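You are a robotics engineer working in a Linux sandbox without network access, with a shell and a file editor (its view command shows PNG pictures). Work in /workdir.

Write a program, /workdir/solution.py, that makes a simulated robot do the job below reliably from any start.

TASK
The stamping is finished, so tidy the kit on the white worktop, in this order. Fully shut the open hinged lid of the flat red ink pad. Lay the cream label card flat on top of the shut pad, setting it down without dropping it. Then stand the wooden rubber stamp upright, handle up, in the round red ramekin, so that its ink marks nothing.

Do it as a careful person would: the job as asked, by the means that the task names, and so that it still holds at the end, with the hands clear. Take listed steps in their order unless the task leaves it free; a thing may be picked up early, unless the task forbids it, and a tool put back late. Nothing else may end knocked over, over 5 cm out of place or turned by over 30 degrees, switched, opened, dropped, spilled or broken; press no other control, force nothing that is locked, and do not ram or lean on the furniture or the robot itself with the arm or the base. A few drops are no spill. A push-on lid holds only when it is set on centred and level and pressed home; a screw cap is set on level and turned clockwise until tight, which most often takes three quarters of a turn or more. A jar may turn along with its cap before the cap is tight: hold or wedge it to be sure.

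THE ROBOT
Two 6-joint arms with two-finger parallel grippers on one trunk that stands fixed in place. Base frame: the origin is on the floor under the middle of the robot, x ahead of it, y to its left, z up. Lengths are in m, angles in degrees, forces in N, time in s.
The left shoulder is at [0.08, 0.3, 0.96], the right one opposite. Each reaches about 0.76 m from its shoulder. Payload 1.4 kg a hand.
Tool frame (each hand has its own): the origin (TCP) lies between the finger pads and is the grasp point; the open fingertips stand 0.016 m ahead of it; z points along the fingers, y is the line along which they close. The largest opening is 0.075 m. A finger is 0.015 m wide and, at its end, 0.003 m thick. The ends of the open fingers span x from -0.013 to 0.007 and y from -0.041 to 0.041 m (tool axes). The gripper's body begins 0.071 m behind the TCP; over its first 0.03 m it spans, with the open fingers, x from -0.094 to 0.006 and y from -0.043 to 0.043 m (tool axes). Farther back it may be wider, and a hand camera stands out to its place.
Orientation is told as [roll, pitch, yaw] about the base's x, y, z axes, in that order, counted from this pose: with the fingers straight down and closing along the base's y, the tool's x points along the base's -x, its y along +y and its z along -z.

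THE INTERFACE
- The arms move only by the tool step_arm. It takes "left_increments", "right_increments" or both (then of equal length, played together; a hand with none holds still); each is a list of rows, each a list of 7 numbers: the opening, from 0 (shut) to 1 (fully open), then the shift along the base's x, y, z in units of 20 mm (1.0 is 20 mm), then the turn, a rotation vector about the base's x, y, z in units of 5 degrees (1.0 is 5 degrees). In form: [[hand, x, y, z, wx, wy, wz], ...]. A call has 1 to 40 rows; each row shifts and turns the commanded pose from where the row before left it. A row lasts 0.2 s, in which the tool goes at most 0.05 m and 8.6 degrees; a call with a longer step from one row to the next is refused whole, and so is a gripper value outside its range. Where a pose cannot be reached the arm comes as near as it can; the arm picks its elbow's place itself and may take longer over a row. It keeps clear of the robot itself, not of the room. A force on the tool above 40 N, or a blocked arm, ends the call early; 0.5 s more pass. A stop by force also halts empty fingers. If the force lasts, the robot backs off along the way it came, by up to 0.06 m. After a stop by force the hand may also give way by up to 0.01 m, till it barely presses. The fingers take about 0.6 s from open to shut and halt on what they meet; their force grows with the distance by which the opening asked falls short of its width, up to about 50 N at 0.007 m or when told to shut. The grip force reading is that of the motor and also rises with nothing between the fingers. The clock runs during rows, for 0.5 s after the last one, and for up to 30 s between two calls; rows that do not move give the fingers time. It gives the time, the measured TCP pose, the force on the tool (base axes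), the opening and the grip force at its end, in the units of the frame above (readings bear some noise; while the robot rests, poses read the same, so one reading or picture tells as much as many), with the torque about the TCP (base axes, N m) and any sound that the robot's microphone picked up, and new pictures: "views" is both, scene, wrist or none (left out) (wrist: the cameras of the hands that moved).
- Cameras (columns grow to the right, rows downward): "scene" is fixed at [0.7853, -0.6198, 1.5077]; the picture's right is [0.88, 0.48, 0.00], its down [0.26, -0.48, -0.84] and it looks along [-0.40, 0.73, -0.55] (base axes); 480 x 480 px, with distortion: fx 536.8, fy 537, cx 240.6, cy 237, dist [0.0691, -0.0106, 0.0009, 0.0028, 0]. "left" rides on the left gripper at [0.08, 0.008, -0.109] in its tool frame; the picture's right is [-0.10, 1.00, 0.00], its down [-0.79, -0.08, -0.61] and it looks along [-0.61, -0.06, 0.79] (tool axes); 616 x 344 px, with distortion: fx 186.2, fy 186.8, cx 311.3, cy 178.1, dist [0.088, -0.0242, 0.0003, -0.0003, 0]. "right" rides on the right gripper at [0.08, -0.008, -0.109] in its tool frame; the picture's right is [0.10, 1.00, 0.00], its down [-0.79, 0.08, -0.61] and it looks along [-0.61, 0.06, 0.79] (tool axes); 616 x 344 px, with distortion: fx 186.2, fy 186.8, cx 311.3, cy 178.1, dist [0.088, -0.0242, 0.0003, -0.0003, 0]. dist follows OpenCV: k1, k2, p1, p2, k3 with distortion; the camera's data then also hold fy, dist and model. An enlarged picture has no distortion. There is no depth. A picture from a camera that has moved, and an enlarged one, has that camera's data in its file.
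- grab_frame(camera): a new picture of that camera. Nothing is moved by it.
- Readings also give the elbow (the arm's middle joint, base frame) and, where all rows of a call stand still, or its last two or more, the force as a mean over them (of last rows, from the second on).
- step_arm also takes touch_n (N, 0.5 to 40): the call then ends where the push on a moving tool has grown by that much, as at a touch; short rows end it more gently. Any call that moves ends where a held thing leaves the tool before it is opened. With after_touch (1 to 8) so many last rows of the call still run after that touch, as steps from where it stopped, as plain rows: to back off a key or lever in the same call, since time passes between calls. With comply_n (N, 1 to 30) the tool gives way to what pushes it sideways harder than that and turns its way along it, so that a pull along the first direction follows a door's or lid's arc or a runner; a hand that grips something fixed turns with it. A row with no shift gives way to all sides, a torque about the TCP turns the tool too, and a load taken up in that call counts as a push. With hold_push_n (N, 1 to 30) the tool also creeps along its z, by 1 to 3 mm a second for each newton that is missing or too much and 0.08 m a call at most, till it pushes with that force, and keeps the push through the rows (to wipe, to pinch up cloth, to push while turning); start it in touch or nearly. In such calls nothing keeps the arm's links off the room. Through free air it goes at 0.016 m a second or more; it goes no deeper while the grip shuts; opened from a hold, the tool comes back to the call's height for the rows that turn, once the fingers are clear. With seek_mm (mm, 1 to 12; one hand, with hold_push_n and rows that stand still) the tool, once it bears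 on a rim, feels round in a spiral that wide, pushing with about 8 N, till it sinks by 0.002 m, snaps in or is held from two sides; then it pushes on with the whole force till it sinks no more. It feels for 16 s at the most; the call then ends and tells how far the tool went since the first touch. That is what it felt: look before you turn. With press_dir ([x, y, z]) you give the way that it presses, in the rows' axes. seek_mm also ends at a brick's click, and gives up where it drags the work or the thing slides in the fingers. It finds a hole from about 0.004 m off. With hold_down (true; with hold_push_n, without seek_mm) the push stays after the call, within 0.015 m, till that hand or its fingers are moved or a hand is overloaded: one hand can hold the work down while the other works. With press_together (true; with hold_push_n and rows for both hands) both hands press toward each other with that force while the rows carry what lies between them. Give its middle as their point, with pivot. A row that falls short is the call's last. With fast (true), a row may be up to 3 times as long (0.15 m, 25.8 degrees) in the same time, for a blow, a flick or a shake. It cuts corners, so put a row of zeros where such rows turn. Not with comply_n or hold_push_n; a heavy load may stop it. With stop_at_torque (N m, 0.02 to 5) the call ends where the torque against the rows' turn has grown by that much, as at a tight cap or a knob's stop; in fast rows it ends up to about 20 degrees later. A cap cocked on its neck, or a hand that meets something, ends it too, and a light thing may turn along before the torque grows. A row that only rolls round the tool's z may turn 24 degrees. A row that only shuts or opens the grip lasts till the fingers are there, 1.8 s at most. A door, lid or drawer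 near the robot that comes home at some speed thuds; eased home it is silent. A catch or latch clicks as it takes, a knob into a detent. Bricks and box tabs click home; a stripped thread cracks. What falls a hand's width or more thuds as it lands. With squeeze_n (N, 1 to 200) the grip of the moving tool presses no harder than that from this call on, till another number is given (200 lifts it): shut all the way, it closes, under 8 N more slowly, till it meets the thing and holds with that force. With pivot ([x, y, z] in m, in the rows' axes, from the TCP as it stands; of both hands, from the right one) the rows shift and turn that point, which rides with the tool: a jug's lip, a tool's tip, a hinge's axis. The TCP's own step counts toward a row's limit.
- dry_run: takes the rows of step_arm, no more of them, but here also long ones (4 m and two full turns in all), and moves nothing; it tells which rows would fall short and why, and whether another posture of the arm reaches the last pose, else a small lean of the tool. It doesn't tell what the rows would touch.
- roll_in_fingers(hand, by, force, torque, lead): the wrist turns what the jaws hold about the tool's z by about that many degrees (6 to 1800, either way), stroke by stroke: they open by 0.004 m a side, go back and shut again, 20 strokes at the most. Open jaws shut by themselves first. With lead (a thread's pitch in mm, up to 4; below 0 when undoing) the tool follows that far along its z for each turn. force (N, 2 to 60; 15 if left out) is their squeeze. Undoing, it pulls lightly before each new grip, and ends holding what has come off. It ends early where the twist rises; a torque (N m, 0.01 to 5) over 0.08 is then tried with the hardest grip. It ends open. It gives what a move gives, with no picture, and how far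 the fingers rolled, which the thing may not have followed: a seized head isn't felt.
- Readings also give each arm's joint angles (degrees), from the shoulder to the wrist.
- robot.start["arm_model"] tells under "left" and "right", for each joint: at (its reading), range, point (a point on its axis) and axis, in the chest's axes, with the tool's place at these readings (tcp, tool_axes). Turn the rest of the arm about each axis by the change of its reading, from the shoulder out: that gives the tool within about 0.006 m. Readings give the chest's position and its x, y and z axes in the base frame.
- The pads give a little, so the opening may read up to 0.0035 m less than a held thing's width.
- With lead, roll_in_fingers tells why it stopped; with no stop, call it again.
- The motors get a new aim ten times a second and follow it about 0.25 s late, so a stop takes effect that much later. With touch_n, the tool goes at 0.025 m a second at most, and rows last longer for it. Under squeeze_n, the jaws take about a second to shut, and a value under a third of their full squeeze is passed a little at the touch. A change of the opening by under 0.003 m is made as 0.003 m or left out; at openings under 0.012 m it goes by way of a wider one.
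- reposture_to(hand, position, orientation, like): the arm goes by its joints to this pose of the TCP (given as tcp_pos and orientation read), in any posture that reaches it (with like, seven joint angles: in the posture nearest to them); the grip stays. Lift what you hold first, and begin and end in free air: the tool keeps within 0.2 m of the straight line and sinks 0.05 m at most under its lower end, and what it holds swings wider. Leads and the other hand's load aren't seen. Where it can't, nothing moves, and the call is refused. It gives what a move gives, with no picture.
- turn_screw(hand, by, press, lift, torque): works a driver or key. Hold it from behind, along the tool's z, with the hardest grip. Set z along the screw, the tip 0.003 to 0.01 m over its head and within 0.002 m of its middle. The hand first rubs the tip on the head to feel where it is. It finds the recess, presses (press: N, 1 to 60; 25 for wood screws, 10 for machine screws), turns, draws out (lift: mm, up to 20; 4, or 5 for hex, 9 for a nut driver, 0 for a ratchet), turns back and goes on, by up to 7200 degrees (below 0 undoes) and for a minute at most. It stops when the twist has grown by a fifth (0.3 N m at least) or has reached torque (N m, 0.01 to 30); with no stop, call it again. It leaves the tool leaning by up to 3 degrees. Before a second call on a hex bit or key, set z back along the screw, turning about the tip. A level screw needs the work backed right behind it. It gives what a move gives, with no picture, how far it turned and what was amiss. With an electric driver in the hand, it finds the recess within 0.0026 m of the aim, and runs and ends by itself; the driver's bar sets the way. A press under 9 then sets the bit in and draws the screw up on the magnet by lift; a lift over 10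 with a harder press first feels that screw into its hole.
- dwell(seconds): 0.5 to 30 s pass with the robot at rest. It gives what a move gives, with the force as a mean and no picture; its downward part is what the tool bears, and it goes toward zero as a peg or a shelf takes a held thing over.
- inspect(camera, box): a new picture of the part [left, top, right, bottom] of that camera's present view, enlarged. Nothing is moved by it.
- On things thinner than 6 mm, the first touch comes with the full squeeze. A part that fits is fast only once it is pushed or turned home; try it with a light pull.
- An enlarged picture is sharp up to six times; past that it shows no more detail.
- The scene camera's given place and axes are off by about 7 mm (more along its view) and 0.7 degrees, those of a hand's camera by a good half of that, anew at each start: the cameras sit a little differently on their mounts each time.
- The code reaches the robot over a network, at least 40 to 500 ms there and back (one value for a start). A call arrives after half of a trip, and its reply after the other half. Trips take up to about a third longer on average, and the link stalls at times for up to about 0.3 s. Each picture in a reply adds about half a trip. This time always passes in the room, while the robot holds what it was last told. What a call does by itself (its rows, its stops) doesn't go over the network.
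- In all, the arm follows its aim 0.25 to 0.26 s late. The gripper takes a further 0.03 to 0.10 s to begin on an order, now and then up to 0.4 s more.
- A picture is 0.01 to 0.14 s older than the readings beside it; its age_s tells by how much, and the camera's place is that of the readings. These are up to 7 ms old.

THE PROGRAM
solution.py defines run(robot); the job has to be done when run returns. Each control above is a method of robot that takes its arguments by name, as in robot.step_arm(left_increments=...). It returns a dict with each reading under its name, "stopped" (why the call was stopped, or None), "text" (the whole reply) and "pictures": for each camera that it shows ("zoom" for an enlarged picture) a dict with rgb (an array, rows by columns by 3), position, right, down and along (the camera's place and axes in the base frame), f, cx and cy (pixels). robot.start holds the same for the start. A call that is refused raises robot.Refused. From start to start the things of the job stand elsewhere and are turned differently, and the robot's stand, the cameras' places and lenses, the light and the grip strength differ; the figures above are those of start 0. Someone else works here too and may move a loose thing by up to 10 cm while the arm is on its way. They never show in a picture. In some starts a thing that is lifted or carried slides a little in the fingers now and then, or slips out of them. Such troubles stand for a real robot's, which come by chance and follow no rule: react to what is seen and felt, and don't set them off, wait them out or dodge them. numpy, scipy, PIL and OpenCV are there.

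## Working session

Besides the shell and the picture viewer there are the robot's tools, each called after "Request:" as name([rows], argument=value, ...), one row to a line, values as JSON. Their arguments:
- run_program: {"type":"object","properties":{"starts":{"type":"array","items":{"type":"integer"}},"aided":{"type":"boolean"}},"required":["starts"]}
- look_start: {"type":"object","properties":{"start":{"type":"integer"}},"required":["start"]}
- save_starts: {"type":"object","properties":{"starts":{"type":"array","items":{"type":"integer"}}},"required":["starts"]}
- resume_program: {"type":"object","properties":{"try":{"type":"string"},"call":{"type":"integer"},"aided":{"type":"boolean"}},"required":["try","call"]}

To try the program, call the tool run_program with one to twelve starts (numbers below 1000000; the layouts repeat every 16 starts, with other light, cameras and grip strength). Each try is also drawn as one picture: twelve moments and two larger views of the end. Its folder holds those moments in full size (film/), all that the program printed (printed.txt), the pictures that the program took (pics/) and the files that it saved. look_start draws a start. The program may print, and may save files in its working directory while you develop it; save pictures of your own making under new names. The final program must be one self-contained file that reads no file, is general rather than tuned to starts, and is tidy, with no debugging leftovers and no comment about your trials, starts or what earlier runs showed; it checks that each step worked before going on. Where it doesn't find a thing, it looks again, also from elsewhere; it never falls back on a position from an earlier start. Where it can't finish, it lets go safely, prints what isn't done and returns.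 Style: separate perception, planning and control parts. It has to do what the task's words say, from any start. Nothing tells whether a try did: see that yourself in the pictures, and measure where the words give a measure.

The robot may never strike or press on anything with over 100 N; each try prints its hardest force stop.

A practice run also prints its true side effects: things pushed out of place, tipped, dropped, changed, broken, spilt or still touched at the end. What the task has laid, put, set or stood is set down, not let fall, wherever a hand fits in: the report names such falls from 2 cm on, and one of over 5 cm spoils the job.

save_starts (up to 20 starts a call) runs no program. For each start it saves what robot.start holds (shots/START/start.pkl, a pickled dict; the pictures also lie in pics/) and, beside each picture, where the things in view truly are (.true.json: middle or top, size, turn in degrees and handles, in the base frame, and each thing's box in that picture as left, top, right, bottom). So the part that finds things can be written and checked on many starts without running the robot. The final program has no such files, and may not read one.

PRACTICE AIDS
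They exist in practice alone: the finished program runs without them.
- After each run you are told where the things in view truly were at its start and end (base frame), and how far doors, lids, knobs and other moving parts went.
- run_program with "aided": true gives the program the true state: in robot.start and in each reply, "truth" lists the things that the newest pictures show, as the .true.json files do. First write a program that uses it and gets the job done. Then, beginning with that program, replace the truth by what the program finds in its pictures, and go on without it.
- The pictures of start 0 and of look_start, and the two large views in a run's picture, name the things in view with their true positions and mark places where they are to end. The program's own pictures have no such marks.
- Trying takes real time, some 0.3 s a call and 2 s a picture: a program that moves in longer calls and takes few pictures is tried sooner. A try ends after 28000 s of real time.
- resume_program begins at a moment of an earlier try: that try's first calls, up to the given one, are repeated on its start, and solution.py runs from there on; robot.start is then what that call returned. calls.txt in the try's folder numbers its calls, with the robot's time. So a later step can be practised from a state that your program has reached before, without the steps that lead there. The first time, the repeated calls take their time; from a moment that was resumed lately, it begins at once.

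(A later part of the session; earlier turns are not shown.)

```bash
cd /workdir && wc -l src/*.py && ls dev runs
```

```text
   19 src/00_head.py
  151 src/10_geometry.py
  125 src/20_shapes.py
  222 src/22_view.py
  191 src/24_belief.py
  116 src/26_eyes.py
  371 src/30_planning.py
  138 src/40_control.py
  257 src/50_job.py
 1590 total
dev:
G.json
base.py
build.sh
core0.py
hook.py
kin.py
kin2.py
layouts.py
lg.sh
only_stamp.py
p1.py
prog.py
r1.py
rd.py
sheet.py
t1.py
t2.py
t3.py
t4.py
t5.py
t6.py
vis.py

runs:
002_start0
003_start0
006_start1
006_start11
006_start13
006_start6
007_start1
008_start17
008_start3
008_start33
009_start5
009_start7
010_start14
010_start2
010_start8
```

```bash
cd /workdir && cat src/00_head.py src/10_geometry.py src/20_shapes.py
```

```text
"""Shut the ink pad, lay the label card on it and stand the rubber stamp in the ramekin.

Perception fits the outlines of simple solids to the pictures and fuses the fits in one Kalman
filter, which also learns how far the hands and cameras are from where they are read. Planning
picks arm, posture and way by reach and clearance. Control plays poses on the soft arms and
corrects them by the readings. The job does the three steps and looks at the result of each.

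Poses are 4 x 4 matrices. Places are in the worktop frame: the base frame's axes, with z counted
from the worktop. Lengths are in m and angles in degrees; a twist is a small pose change as a
rotation vector in degrees followed by a shift in mm.
"""
from dataclasses import dataclass
from itertools import product

import cv2
import numpy as np
from scipy.linalg import block_diag
from scipy.spatial.transform import Rotation

# ======================================================================================
# Geometry and kinematics
# ======================================================================================

SIDES = ("left", "right")
AHEAD, LEFT, UP = np.eye(3)
FINGERS_DOWN = np.diag([-1.0, 1.0, -1.0])
FULL_OPENING = 0.075
TIP = np.array([0.0, 0.0, 0.016])


def rotation(vector):
    return cv2.Rodrigues(np.radians(np.asarray(vector, float)))[0]


def rotation_vector(matrix):
    return Rotation.from_matrix(matrix).as_rotvec(degrees=True)


def frame(axes=np.eye(3), origin=(0.0, 0.0, 0.0)):
    pose = np.eye(4)
    pose[:3, :3], pose[:3, 3] = axes, origin
    return pose


def inverse(pose):
    return frame(pose[:3, :3].T, -pose[:3, :3].T @ pose[:3, 3])


def apply(pose, points):
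    return np.asarray(points, float) @ pose[:3, :3].T + pose[:3, 3]


def shifted(pose, shift):
    return frame(pose[:3, :3], pose[:3, 3] + shift)


def twist(values):
    return frame(rotation(values[:3]), values[3:6] / 1000)


def untwist(pose):
    return np.r_[rotation_vector(pose[:3, :3]), pose[:3, 3] * 1000]


def gap_between(a, b):
    """Distance and angle between two poses."""
    change = untwist(inverse(a) @ b)
    return np.linalg.norm(change[3:]) / 1000, np.linalg.norm(change[:3])


def standing(origin, yaw):
    return frame(rotation(UP * yaw), origin)


def bearing(vector):
    return np.degrees(np.arctan2(vector[1], vector[0]))


def heading(yaw):
    return rotation(UP * yaw)[:, 0]


def yaw_of(pose):
    return bearing(pose[:3, 0])


def tilt_of(pose):
    return np.degrees(np.arccos(np.clip(pose[2, 2], -1, 1)))


def wrapped(angle, period=360):
    return (angle + period / 2) % period - period / 2


def tool_axes(azimuth, lean, roll=0):
    """Fingers leaning from straight down toward an azimuth, then rolled about themselves."""
    return rotation(UP * azimuth) @ rotation(-LEFT * lean) @ rotation(UP * roll) @ FINGERS_DOWN


def box(low, high, bevel=0.0):
    """Corner points of a box whose edges are rounded by the bevel."""
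    signs = np.array(list(product((-1, 1), repeat=3)))
    middle, half = np.add(low, high) / 2, np.subtract(high, low) / 2
    if not bevel:
        return middle + signs * half
    ways = [np.array(way) / np.linalg.norm(way) for way in product((0, 1), repeat=3) if any(way)]
    return np.vstack([middle + signs * (half - bevel + bevel * way) for way in ways])


def lathe(*profile, count=36):
    """Points of a body of revolution about z, from (radius, height) pairs."""
    turn = np.linspace(0, 2 * np.pi, count, endpoint=False)
    return np.vstack([np.c_[r * np.cos(turn), r * np.sin(turn), np.full(count, z)]
                      for r, z in profile])


class Kinematics:
    """One arm in the base frame: a turret, three parallel pitch joints, a swing and a roll."""

    def __init__(self, model, chest):
        used = [0, 1, 3, 4, 5, 6]
        points, axes = np.array(model["point"])[used] + chest, np.array(model["axis"])[used]
        tool = frame(np.array(model["tool_axes"]).T, np.array(model["tcp"]) + chest)
        wrist = points[4] + axes[4] * ((points[5] - points[4]) @ axes[4])
        self.foot = np.r_[points[0][:2], points[1][2]]
        self.offset = np.linalg.norm(points[1] - self.foot)
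        self.lengths = np.linalg.norm(np.diff([*points[1:4], wrist], axis=0), axis=1)
        self.wrist_in_tool = apply(inverse(tool), wrist)
        senses = np.sign([axes[0][2], 1, 1, 1, -axes[4] @ tool[:3, 0], -axes[5] @ tool[:3, 2]])
        travel = np.array(model["range"])[used] - np.array(model["at"])[used, None]
        ends = self.joints(tool)[:, None] + senses[:, None] * travel
        self.low, self.high = ends.min(1), ends.max(1)
        self.low[2] = max(self.low[2], 12)

    def joints(self, pose):
        """Joint angles that reach the pose, with a straight elbow where it lies too far."""
        wrist = apply(pose, self.wrist_in_tool) - self.foot
        turret = np.arctan2(wrist[1], wrist[0])
        axes = rotation(-UP * np.degrees(turret)) @ pose[:3, :3]
        pitch = np.arctan2(axes[0, 2], axes[2, 2]) % (2 * np.pi)
        swing = np.arcsin(np.clip(axes[1, 2], -1, 1))
        roll = np.arctan2(-axes[1, 0], axes[1, 1])
        upper, fore, last = self.lengths
        out = np.hypot(wrist[0], wrist[1]) - self.offset - last * np.sin(pitch)
        rise = wrist[2] - last * np.cos(pitch)
        bend = np.arccos(np.clip((out**2 + rise**2 - upper**2 - fore**2) / (2 * upper * fore), -1, 1))
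        shoulder = np.arctan2(out, rise) - np.arctan2(fore * np.sin(bend), upper + fore * np.cos(bend))
        return np.degrees([turret, shoulder, bend, pitch - shoulder - bend, swing, roll])

    def chain(self, joints):
        """The tool's pose, and a point and the direction of each joint's axis."""
        axes = rotation(UP * joints[0])
        points, ways = [self.foot, self.foot + axes[:, 0] * self.offset], [UP]
        for angle, length in zip(joints[1:4], self.lengths):
            axes = axes @ rotation(LEFT * angle)
            points.append(points[-1] + axes[:, 2] * length)
            ways.append(axes[:, 1])
        ways.append(-axes[:, 0])
        axes = axes @ rotation(-AHEAD * joints[4]) @ rotation(-UP * joints[5])
        tool = frame(axes, points[-1] - axes @ self.wrist_in_tool)
        return tool, np.array(points + points[-1:]), np.array(ways + [-axes[:, 2]])

    def pose(self, joints):
        return self.chain(joints)[0]

    def margin(self, joints):
        """Degrees left to the nearest joint limit."""
        return min((joints - self.low).min(), (self.high - joints).min())


# ======================================================================================
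# Perception: what the things look like
# ======================================================================================

PAD_HALF = np.array([0.055, 0.0375])
PAD_HEIGHT = 0.0195
HINGE = np.array([0.0, 0.0355, 0.009])
LID_LENGTH, LID_THICKNESS = 0.073, 0.0105
CARD_HALF = np.array([0.0425, 0.0275])
RAMEKIN_RADIUS, RAMEKIN_HEIGHT, RAMEKIN_FLOOR = 0.0445, 0.047, 0.005
STAMP_HALF = np.array([0.031, 0.016])
KNOB_HEIGHT, KNOB_RADIUS = 0.0625, 0.0152


def lid_frame(angle):
    return frame(rotation(-AHEAD * angle), HINGE)


@dataclass
class Outline:
    """Points along a thing's silhouette in one picture."""
    points: np.ndarray
    on_lid: np.ndarray
    pixels: np.ndarray
    normals: np.ndarray

    def where(self, keep):
        return Outline(self.points[keep], self.on_lid[keep], self.pixels[keep], self.normals[keep])

    def joined(self, other):
        return Outline(*(np.concatenate(pair) for pair in zip(vars(self).values(), vars(other).values())))


class Silhouette:
    """The picture of one convex solid."""

    def __init__(self, view, pose, corners, on_lid=False):
        pixels = view.project(apply(pose, corners))
        order = cv2.convexHull(pixels.astype(np.float32), returnPoints=False)[:, 0]
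        self.corners, self.pixels, self.on_lid = corners[order], pixels[order], on_lid
        sides = np.roll(self.pixels, -1, axis=0) - self.pixels
        self.lengths = np.linalg.norm(sides, axis=1) + 1e-9
        self.normals = sides[:, ::-1] * [1, -1] / self.lengths[:, None]

    def covers(self, pixels):
        return (pixels @ self.normals.T - (self.pixels * self.normals).sum(1)).max(1) < 0

    def outline(self, view, pose):
        ends = np.cumsum(self.lengths)
        count = int(np.clip(ends[-1] / 3, 10, 70))
        along = (np.arange(count) + 0.5) * ends[-1] / count
        side = np.searchsorted(ends, along)
        share = ((ends[side] - along) / self.lengths[side])[:, None]
        points = self.corners[side] * share + np.roll(self.corners, -1, axis=0)[side] * (1 - share)
        return Outline(points, np.full(count, self.on_lid), view.project(apply(pose, points)),
                       self.normals[side])


@dataclass
class Shape:
    """A thing of one colour made of convex solids, in a frame at the middle of its foot."""
    colour: str
    solids: list
    period: float = 360
    lid: np.ndarray = None
    hole: np.ndarray = None
    trusted: object = None

    def silhouettes(self, view, pose, angle):
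        solids = [(solid, False) for solid in self.solids]
        if self.lid is not None:
            solids.append((apply(lid_frame(angle), self.lid), True))
        return [Silhouette(view, pose, solid, on_lid) for solid, on_lid in solids
                if apply(pose, solid)[:, 2].min() > 0.02]

    def outline(self, view, pose, angle, neighbours=()):
        """Where the thing's colour should end, given its pose in the camera's frame."""
        whole = Outline(np.zeros((0, 3)), np.zeros(0, bool), np.zeros((0, 2)), np.zeros((0, 2)))
        parts = self.silhouettes(view, pose, angle)
        for part in parts:
            line = part.outline(view, pose)
            for other in [*parts, *neighbours]:
                if other is not part:
                    line = line.where(~other.covers(line.pixels + 1.5 * line.normals))
            whole = whole.joined(line)
        if self.hole is not None and parts:
            hole = Silhouette(view, pose, self.hole)
            rim = hole.outline(view, pose)
            rim.normals = -rim.normals
            whole = whole.where(~hole.covers(whole.pixels - 3 * whole.normals))
            whole = whole.joined(rim.where(parts[0].covers(rim.pixels - 3 * rim.normals)))
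        return whole.where(self.trusted(whole.points)) if self.trusted else whole


def finger_end(sense):
    tip = box((-0.005, 0.0375, 0.016), (0.005, 0.040, 0.016))
    root = box((-0.014, 0.0375, -0.012), (0.006, 0.043, -0.012))
    return np.vstack([tip, root]) * [1, sense, 1]


SHAPES = {
    "pad": Shape(
        "red",
        [box((*-PAD_HALF, 0), (*PAD_HALF, 0.0095), 0.002), box((-0.051, -0.0335, 0.005), (0.051, 0.0335, 0.014))],
        lid=box((-PAD_HALF[0], -LID_LENGTH, 0), (PAD_HALF[0], 0.002, LID_THICKNESS), 0.002)),
    "ramekin": Shape(
        "red",
        [lathe((0.040, 0), (0.042, 0.003), (RAMEKIN_RADIUS, 0.038), (RAMEKIN_RADIUS, 0.0455), (0.043, RAMEKIN_HEIGHT))],
        period=1, hole=lathe((0.0415, RAMEKIN_HEIGHT))),
    "stamp": Shape(
        "wood",
        [box((*-STAMP_HALF, 0.003), (*STAMP_HALF, 0.018), 0.003),
         lathe((0.009, 0.018), (0.0063, 0.037), count=16),
         lathe((0.0063, 0.037), (0.0095, 0.048), count=16),
         lathe((0.0095, 0.048), *((KNOB_RADIUS * np.cos(a), KNOB_HEIGHT + KNOB_RADIUS * np.sin(a))
                                  for a in np.radians([-25, 0, 25, 50, 75])), count=20)],
        period=180, trusted=lambda points: (points[:, 2] > 0.014) | (abs(points[:, 0]) > 0.028)),
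    "card": Shape("cream", [box((*-CARD_HALF, 0), (*CARD_HALF, 0.001))], period=180),
    "edge": Shape("bright", [box((0, y, 0), (0.03, y + 0.06, 0)) for y in np.arange(-0.12, 0.36, 0.06)],
                  trusted=lambda points: points[:, 0] < 1e-6),
    "fingers": Shape("dark", [finger_end(1), finger_end(-1)], trusted=lambda points: points[:, 2] > -0.008),
}
THINGS = ("pad", "ramekin", "stamp", "card")
```

```bash
cd /workdir && cat src/22_view.py src/24_belief.py
```

```text
# ======================================================================================
# Perception: pictures
# ======================================================================================

NOMINAL_WORKTOP = 0.91
SEARCH_AREA = np.mgrid[0.30:0.76:0.004, -0.24:0.60:0.004, 0:1].reshape(3, -1).T


def ramp(values, zero, one):
    return np.clip((values - zero) / (one - zero), 0, 1)


def sample(image, pixels, outside=0.0):
    flat = pixels.reshape(len(pixels), -1, 2).astype(np.float32)
    if not flat.size:
        return np.zeros(pixels.shape[:-1] + image.shape[2:])
    values = cv2.remap(image, flat, None, cv2.INTER_LINEAR, borderValue=outside)
    return values.reshape(pixels.shape[:-1] + image.shape[2:])


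def camera_pose(picture):
    u, _, v = np.linalg.svd(np.c_[picture["right"], picture["down"], picture["along"]])
    return frame(u @ v, picture["position"])


class View:
    """One picture, rid of its distortion, balanced to the white worktop and sorted by colour."""

    def __init__(self, camera, picture):
        self.camera, self.given = camera, camera_pose(picture)
        self.focal = np.array([picture["f"], picture.get("fy", picture["f"])])
        self.centre = np.array([picture["cx"], picture["cy"]])
        self.size = picture["rgb"].shape[1::-1]
        rgb, self.blank = self._undistorted(picture)
        self._sort_colours(cv2.GaussianBlur(rgb, (0, 0), 0.6) / self._white(rgb))

    def _undistorted(self, picture):
        lens = np.r_[np.c_[np.diag(self.focal), self.centre], [[0, 0, 1]]]
        source = cv2.initUndistortRectifyMap(lens, np.array(picture.get("dist", np.zeros(5))), None, lens,
                                             self.size, cv2.CV_32FC2)[0]
        rgb = cv2.remap(picture["rgb"], source, None, cv2.INTER_CUBIC).astype(np.float32)
        return rgb, (~self.shows(source)).astype(np.float32)

    def _white(self, rgb):
        area = SEARCH_AREA[(abs(SEARCH_AREA[:, :2] - (0.55, 0.15)) < (0.16, 0.22)).all(1)]
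        pixels = self.pixels_of(self.given, area + UP * NOMINAL_WORKTOP)
        pixels = pixels[self.shows(pixels)].astype(int)
        colours = rgb[pixels[:, 1], pixels[:, 0]] if len(pixels) > 100 else rgb.reshape(-1, 3)[::37]
        brightness = colours.min(1)
        return np.maximum(np.median(colours[brightness >= np.median(brightness)], axis=0), 1)

    def _sort_colours(self, image):
        r, g, b = cv2.split(image)
        red, yellow = np.log((r + 0.04) / (g + 0.04)), np.log((g + 0.04) / (b + 0.04))
        self.chroma, self.light = np.dstack([r - g, g - b]), image.min(2)
        self.colours = {
            "red": (ramp(red, 0.25, 0.6) * ramp(yellow, -0.22, -0.12)
                    * ramp(yellow - 0.35 * red, 0.15, 0.05) * ramp(r, 0.1, 0.18)),
            "wood": ramp(red, 0.1, 0.22) * ramp(red, 0.8, 0.6) * ramp(yellow, 0.15, 0.3) * ramp(r, 0.15, 0.25),
            "cream": ramp(yellow, 0.02, 0.10) * ramp(yellow, 0.34, 0.24) * ramp(red, 0.22, 0.14) * ramp(g, 0.35, 0.5),
            "pink": ramp(red, 0.2, 0.3) * ramp(yellow, -0.12, -0.2) * ramp(g, 0.2, 0.3),
            "dark": ramp(image.max(2), 0.5, 0.3) * ramp(red, 0.4, 0.25),
            "bright": 4 * np.log(self.light + 0.04),
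        }

    def project(self, points):
        return points[..., :2] / np.maximum(points[..., 2:], 1e-3) * self.focal + self.centre

    def pixels_of(self, camera, points):
        return self.project(apply(inverse(camera), points))

    def shows(self, pixels):
        return ((pixels >= 1) & (pixels <= np.subtract(self.size, 2))).all(-1)

    def pixels_per_mm(self, points):
        return self.focal[0] / max(np.median(points[:, 2]), 0.03) / 1000

    def hides(self, colour, line):
        """Which outline points lie beyond the picture or behind something else."""
        inner, outer = line.pixels - 2.5 * line.normals, line.pixels + 2.5 * line.normals
        covers = [sample(self.blank, inner, 1), sample(self.blank, outer, 1)]
        if colour != "dark":
            covers += [sample(self.colours[other], inner) for other in ("red", "wood", "cream", "pink", "dark")
                       if other != colour]
        if colour not in ("dark", "bright"):
            covers.append(sample(self.colours["dark"], outer))
        return np.max(covers, axis=0) > 0.6

    def edges(self, colour, line, reach):
        """How far out along its normal each outline point finds the colour's end, and whether it does."""
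        def across(image, steps, outside=0.0):
            return sample(image, line.pixels[:, None] + steps[..., None] * line.normals[:, None], outside)

        def windows(values):
            return np.lib.stride_tricks.sliding_window_view(values, 7, axis=1)

        steps = np.arange(-reach - 3, reach + 4)
        fall = windows(across(self.colours[colour], steps)) @ np.array([1, 1, 1, 0, -1, -1, -1]) / 3
        fall *= windows(across(self.blank, steps, 1)).max(2) < 0.5
        if colour not in ("dark", "bright"):
            fall *= windows(across(self.colours["dark"], steps)).max(2) < 0.6
        best = (np.minimum(fall, 1 + fall / 20) * (1 - 0.4 * (steps[3:-3] / reach) ** 2)).argmax(1)
        shift = steps[3:-3][best].astype(float)
        signal = self.light[..., None] if colour in ("dark", "bright") else self.chroma
        fine = np.arange(-3, 3.1, 0.5)
        for _ in range(2):
            profile = across(signal, shift[:, None] + fine)
            profile = profile - profile[:, -2:].mean(1, keepdims=True)
            contrast = profile[:, :2].mean(1, keepdims=True)
            share = np.clip((profile * contrast).sum(2) / ((contrast**2).sum(2) + 1e-9), 0, 1)
            shift += np.clip((share[:, 1:] + share[:, :-1]).sum(1) / 4 - 3, -1.5, 1.5)
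        return shift, fall[np.arange(len(best)), best] > 0.35


# ======================================================================================
# Perception: fitting a shape to a picture
# ======================================================================================

@dataclass
class Fit:
    """A shape laid on a picture, with what the picture says of a further change to it.

    The change is a twist, a turn of the lid and a swelling of the outline in mm; `rows` times
    the change should equal `wanted`, up to unit noise.
    """
    pose: np.ndarray
    angle: float
    rows: np.ndarray
    wanted: np.ndarray
    swelling: float
    agreement: float
    coverage: float


def outline_slopes(view, pose, line, scale):
    """Pixels that each outline point moves outward per unit of change (see Fit)."""
    points = apply(pose, line.points)
    sideways = line.normals * view.focal / points[:, 2:]
    pull = np.c_[sideways, -(sideways * points[:, :2]).sum(1) / points[:, 2]] @ pose[:3, :3]
    lid = -np.cross(line.points - HINGE, pull)[:, 0] * line.on_lid
    return np.c_[np.radians(np.cross(line.points, pull)), pull / 1000, np.radians(lid), np.full(len(lid), scale)]


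def fit_shape(view, shape, pose, angle, spread, neighbours=()):
    """Pull a shape onto its edges from a pose in the camera's frame, known with the covariance `spread`."""
    line = shape.outline(view, pose, angle, neighbours)
    if view.shows(line.pixels).sum() < 8:
        return None
    scale = view.pixels_per_mm(apply(pose, line.points[view.shows(line.pixels)]))
    noise = np.hypot(0.4, 0.35 * scale)
    stiffness = np.linalg.inv(block_diag(spread, (noise / scale) ** 2))
    change = np.zeros(8)
    for reach_mm in (10, 10, 6, 4, 2.5, 2):
        reach = int(max(3, reach_mm * scale))
        now, lid = pose @ twist(change), angle + change[6]
        line = shape.outline(view, now, lid, neighbours)
        shift, found = view.edges(shape.colour, line, reach)
        if found.sum() < 8:
            return None
        slopes = outline_slopes(view, now, line, scale)
        wanted, step = shift - scale * change[7], np.zeros(8)
        for softness in (reach / 2, reach / 4, reach / 8):
            left_over = (wanted - slopes @ step) / max(softness, 1.5 * noise)
            weights = found / (1 + left_over**2) / noise**2 * min(1, 30 / found.sum())
            step = np.linalg.solve(slopes.T * weights @ slopes + stiffness,
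                                   slopes.T * weights @ wanted - stiffness @ change)
        change += step
    agreeing = found & (abs(wanted - slopes @ step) < 2.5 * noise)
    expected = agreeing | ~view.hides(shape.colour, line)
    reduced = np.linalg.qr(np.c_[slopes, shift] * np.sqrt(weights * agreeing)[:, None], mode="r")[:8]
    return Fit(now, lid, reduced[:, :8], reduced[:, 8], noise / scale,
               agreeing.sum() / max(expected.sum(), 1), agreeing.mean())


def likely_places(view, camera, shape, postures, area):
    """The best few guesses (pose, lid angle) for a shape in any posture and yaw over the area."""
    colour = view.colours[shape.colour]
    area = area[view.shows(view.pixels_of(camera, area))]
    if not len(area):
        return []
    distance = cv2.distanceTransform((colour < 0.5).astype(np.uint8), cv2.DIST_L2, 3)
    points = apply(inverse(camera), area + UP * 0.01)
    area = area[sample(distance, view.project(points), 1e3) * points[:, 2] / view.focal[0] < 0.02]
    cells, cell_of = np.unique(np.floor(area[:, :2] / 0.08), axis=0, return_inverse=True)
    guesses = []
    for cell in range(len(cells)):
        places = area[cell_of.ravel() == cell]
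        middle = places.mean(0)
        offsets = (places - middle) @ camera[:3, :3]
        depth = max(2.0, 4 * view.pixels_per_mm(apply(inverse(camera), places)))
        best = (0.2, None, None)
        for (posture, angle), yaw in product(postures, np.arange(0, shape.period, 12)):
            pose = inverse(camera) @ standing(middle, yaw) @ posture
            line = shape.outline(view, pose, angle)
            line = line.where(slice(None, None, len(line.points) // 40 + 1))
            if len(line.points) < 8:
                continue
            pixels = view.project(apply(pose, line.points) + offsets[:, None])
            scores = sum(sample(colour, pixels - k * line.normals) - sample(colour, pixels + k * line.normals)
                         for k in (depth / 2, depth)).mean(1) / 2
            if scores.max() > best[0]:
                best = (scores.max(), standing(places[scores.argmax()], yaw) @ posture, angle)
        if best[1] is not None:
            guesses.append(best)
    return [guess[1:] for guess in sorted(guesses, key=lambda guess: -guess[0])[:4]]


def likely_edge(view, camera):
    """Where the worktop ends toward the robot: the first steady fall of brightness from within."""
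    xs = np.arange(0.48, 0.24, -0.002)
    points = np.stack(np.meshgrid(xs, np.arange(-0.05, 0.35, 0.01), [0.0], indexing="ij"), -1)[:, :, 0]
    pixels = view.pixels_of(camera, points)
    light = np.where(view.shows(pixels), sample(view.colours["bright"], pixels), np.nan)
    fall = light[:-8] - light[8:]
    share = (fall > 0.5).sum(1) / np.maximum(np.isfinite(fall).sum(1), 12)
    steady = np.flatnonzero(share > 0.6)
    if not len(steady):
        return []
    first = steady[steady < steady[0] + 8]
    return [(standing((xs[4:-4][first].mean(), 0, 0), 0), 0.0)]


# ======================================================================================
# Perception: one filter for the things, the cameras and the hands
# ======================================================================================

AT_REST = np.array([0.15, 0.15, 20, 30, 30, 0.3, 10])
IN_HAND = np.array([5, 5, 5, 4, 4, 4, 10])
FIT_FLOOR = np.array([0.3, 0.3, 0.3, 0.3, 0.3, 0.3, 0.7])
FIT_SLACK = np.array([1, 1, 4, 4, 4, 1, 3])
HAND_DRIFT = np.array([0.4, 0.4, 0.4, 1.5, 1.5, 1.5])
SURPRISE = 30


@dataclass
class Thing:
    """A thing's rough pose, on the worktop or in the hand that holds it; the filter holds the rest."""
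    pose: np.ndarray
    angle: float = 0.0
    holder: str = None


def read_pose(reply, side):
    axes = Rotation.from_euler("xyz", reply[side + "_orientation"], degrees=True).as_matrix()
    return frame(axes @ FINGERS_DOWN, reply[side + "_tcp_pos"])


class Belief:
    """An iterated Kalman filter over the errors of the cameras, the hands and the things' poses."""

    def __init__(self, start):
        chest = np.array(start["chest position"])
        self.arms = {side: Kinematics(start["arm_model"][side], chest) for side in SIDES}
        self.readings = {side: read_pose(start, side) for side in SIDES}
        self.mounts = {side: inverse(self.readings[side]) @ camera_pose(start["pictures"][side]) for side in SIDES}
        self.things, self.slots, self.pink_votes = {}, {}, np.zeros(len(SEARCH_AREA))
        self.state, self.covariance = np.zeros(0), np.zeros((0, 0))
        self._renew("worktop", [8])
        self._renew("scene", [0.5, 0.5, 0.5, 5, 5, 8])
        for side in SIDES:
            self._renew(side + " joints", [0.5, 0.5, 0.5, 0.5, 0.5, 0.7, 0.7])
            self._renew(side + " tool", [3, 3, 3, 4, 4, 4])
            self._renew(side + " drift", HAND_DRIFT)
            self._renew(side + " mount", [0.3, 0.3, 0.3, 2.5, 2.5, 3])

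    def _renew(self, name, deviations):
        """Start a block of the state afresh, unrelated to the others."""
        if name not in self.slots:
            self.slots[name] = np.arange(len(deviations)) + len(self.state)
            self.state = np.r_[self.state, np.zeros(len(deviations))]
            self.covariance = block_diag(self.covariance, np.eye(len(deviations)))
        slot = self.slots[name]
        self.state[slot] = self.covariance[slot] = self.covariance[:, slot] = 0
        self.covariance[slot, slot] = np.square(deviations)

    def _block(self, name, state):
        return (self.state if state is None else state)[self.slots[name]]

    # ---- where things are

    def _lowered(self, pose, state=None):
        return shifted(pose, -UP * (NOMINAL_WORKTOP + self._block("worktop", state)[0] / 1000))

    def hand(self, side, reading=None, state=None):
        """Where the tool truly is when it is read at a pose (now, if none is given)."""
        arm, errors = self.arms[side], self._block(side + " joints", state)
        reading = self.readings[side] if reading is None else reading
        joints = arm.joints(reading)
        stretch = np.linalg.norm(reading[:2, 3] - arm.foot[:2]) / 0.5
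        bent = joints + np.r_[errors[:5], 0] + np.r_[0, errors[5:], 0, 0, 0] * stretch
        pose = arm.pose(bent) @ inverse(arm.pose(joints)) @ reading
        slack = self._block(side + " tool", state) + self._block(side + " drift", state)
        return self._lowered(pose @ twist(slack), state)

    def reading_for(self, side, pose):
        """The reading at which the tool truly is at a pose."""
        reading = shifted(pose, UP * NOMINAL_WORKTOP)
        for _ in range(2):
            reading = reading @ inverse(self.hand(side, reading)) @ pose
        return reading

    def camera(self, name, given, state=None):
        if name == "scene":
            return self._lowered(given @ twist(self._block("scene", state)), state)
        hand = self.hand(name, given @ inverse(self.mounts[name]), state)
        return hand @ self.mounts[name] @ twist(self._block(name + " mount", state))

    def pose(self, name, state=None):
        thing = self.things[name]
        pose = thing.pose @ twist(self._block(name, state))
        return self.hand(thing.holder, state=state) @ pose if thing.holder else pose

    def place(self, name):
        return self.pose(name)[:3, 3]

    def angle(self, name, state=None):
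        return self.things[name].angle + self._block(name, state)[6]

    def grip(self, name):
        """A held thing's pose in the tool's frame."""
        return self.things[name].pose @ twist(self._block(name, None))

    # ---- what happens between pictures

    def moved_to(self, side, reading):
        """Take a new reading; what was learnt of the hand's drift fades with the way gone."""
        distance, turn = gap_between(self.readings[side], reading)
        kept, slot = np.exp(-distance / 0.3 - turn / 60), self.slots[side + " drift"]
        self.state[slot] *= kept
        self.covariance[slot] *= kept
        self.covariance[:, slot] *= kept
        self.covariance[slot, slot] += (1 - kept**2) * HAND_DRIFT**2
        self.readings[side] = reading

    def expect(self, name, pose, angle=0.0, holder=None):
        """Forget what was known of a thing and expect it near a pose."""
        self.things[name] = Thing(inverse(self.hand(holder)) @ pose if holder else pose, angle, holder)
        self._renew(name, IN_HAND if holder else AT_REST)

    def expect_fingers(self, side):
        self.things["fingers"] = Thing(np.eye(4), holder=side)
        self._renew("fingers", np.full(7, 0.2))

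    def unsettle(self, name):
        """A thing has been touched: it is no longer known to be just where it was."""
        holder, pose = self.things[name].holder, self.pose(name)
        self.expect(name, pose, self.angle(name), holder)

    # ---- what pictures tell

    def _change(self, view, name, pose, angle, state):
        """The twist and lid turn from a pose in the camera's frame to the one that the state implies."""
        seen = inverse(self.camera(view.camera, view.given, state)) @ self.pose(name, state)
        return np.r_[untwist(inverse(pose) @ seen), self.angle(name, state) - angle]

    def _slopes(self, view, name, pose, angle, state):
        owners = {view.camera, self.things[name].holder, name, "worktop"}
        change, slopes = self._change(view, name, pose, angle, state), np.zeros((7, len(state)))
        for block, slot in self.slots.items():
            if block in owners or block.split()[0] in owners:
                for index in slot:
                    nudged = state + 0.01 * (np.arange(len(state)) == index)
                    slopes[:, index] = (self._change(view, name, pose, angle, nudged) - change) / 0.01
        return change, slopes

    def forecast(self, view, name):
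        """A thing's pose in the camera's frame, its lid angle and their covariance."""
        pose, angle = inverse(self.camera(view.camera, view.given)) @ self.pose(name), self.angle(name)
        slopes = self._slopes(view, name, pose, angle, self.state)[1]
        return pose, angle, slopes @ self.covariance @ slopes.T + np.diag(FIT_SLACK**2)

    def _evidence(self, view, name, fit, state):
        change, slopes = self._slopes(view, name, fit.pose, fit.angle, state)
        rows = fit.rows[:, :7]
        noise = np.eye(8) + fit.rows * np.r_[FIT_FLOOR, fit.swelling] ** 2 @ fit.rows.T
        return fit.wanted - rows @ (change + slopes @ (self.state - state)), rows @ slopes, noise

    def _stacked(self, evidence):
        errors, slopes, noises = zip(*evidence)
        slopes = np.vstack(slopes)
        return np.concatenate(errors), slopes, slopes @ self.covariance @ slopes.T + block_diag(*noises)

    def _surprise(self, evidence):
        if not evidence:
            return 0.0
        errors, _, spread = self._stacked(evidence)
        return errors @ np.linalg.solve(spread, errors)

    def misfits(self, view, fits):
        """The things whose fits contradict what is known, given the other fits in the picture."""
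        evidence = {name: self._evidence(view, name, fit, self.state) for name, fit in fits.items()}
        odd = []
        while evidence:
            rest = {name: self._surprise([e for other, e in evidence.items() if other != name]) for name in evidence}
            worst = min(rest, key=rest.get)
            if self._surprise(list(evidence.values())) - rest[worst] < SURPRISE:
                break
            odd.append(worst)
            del evidence[worst]
        return odd

    def learn(self, view, fits):
        if not fits:
            return
        state = self.state
        for _ in range(2):
            errors, slopes, spread = self._stacked([self._evidence(view, *item, state) for item in fits.items()])
            gain = np.linalg.solve(spread, slopes @ self.covariance).T
            state = self.state + gain @ errors
        self.state = state
        self.covariance = self.covariance - gain @ spread @ gain.T
```

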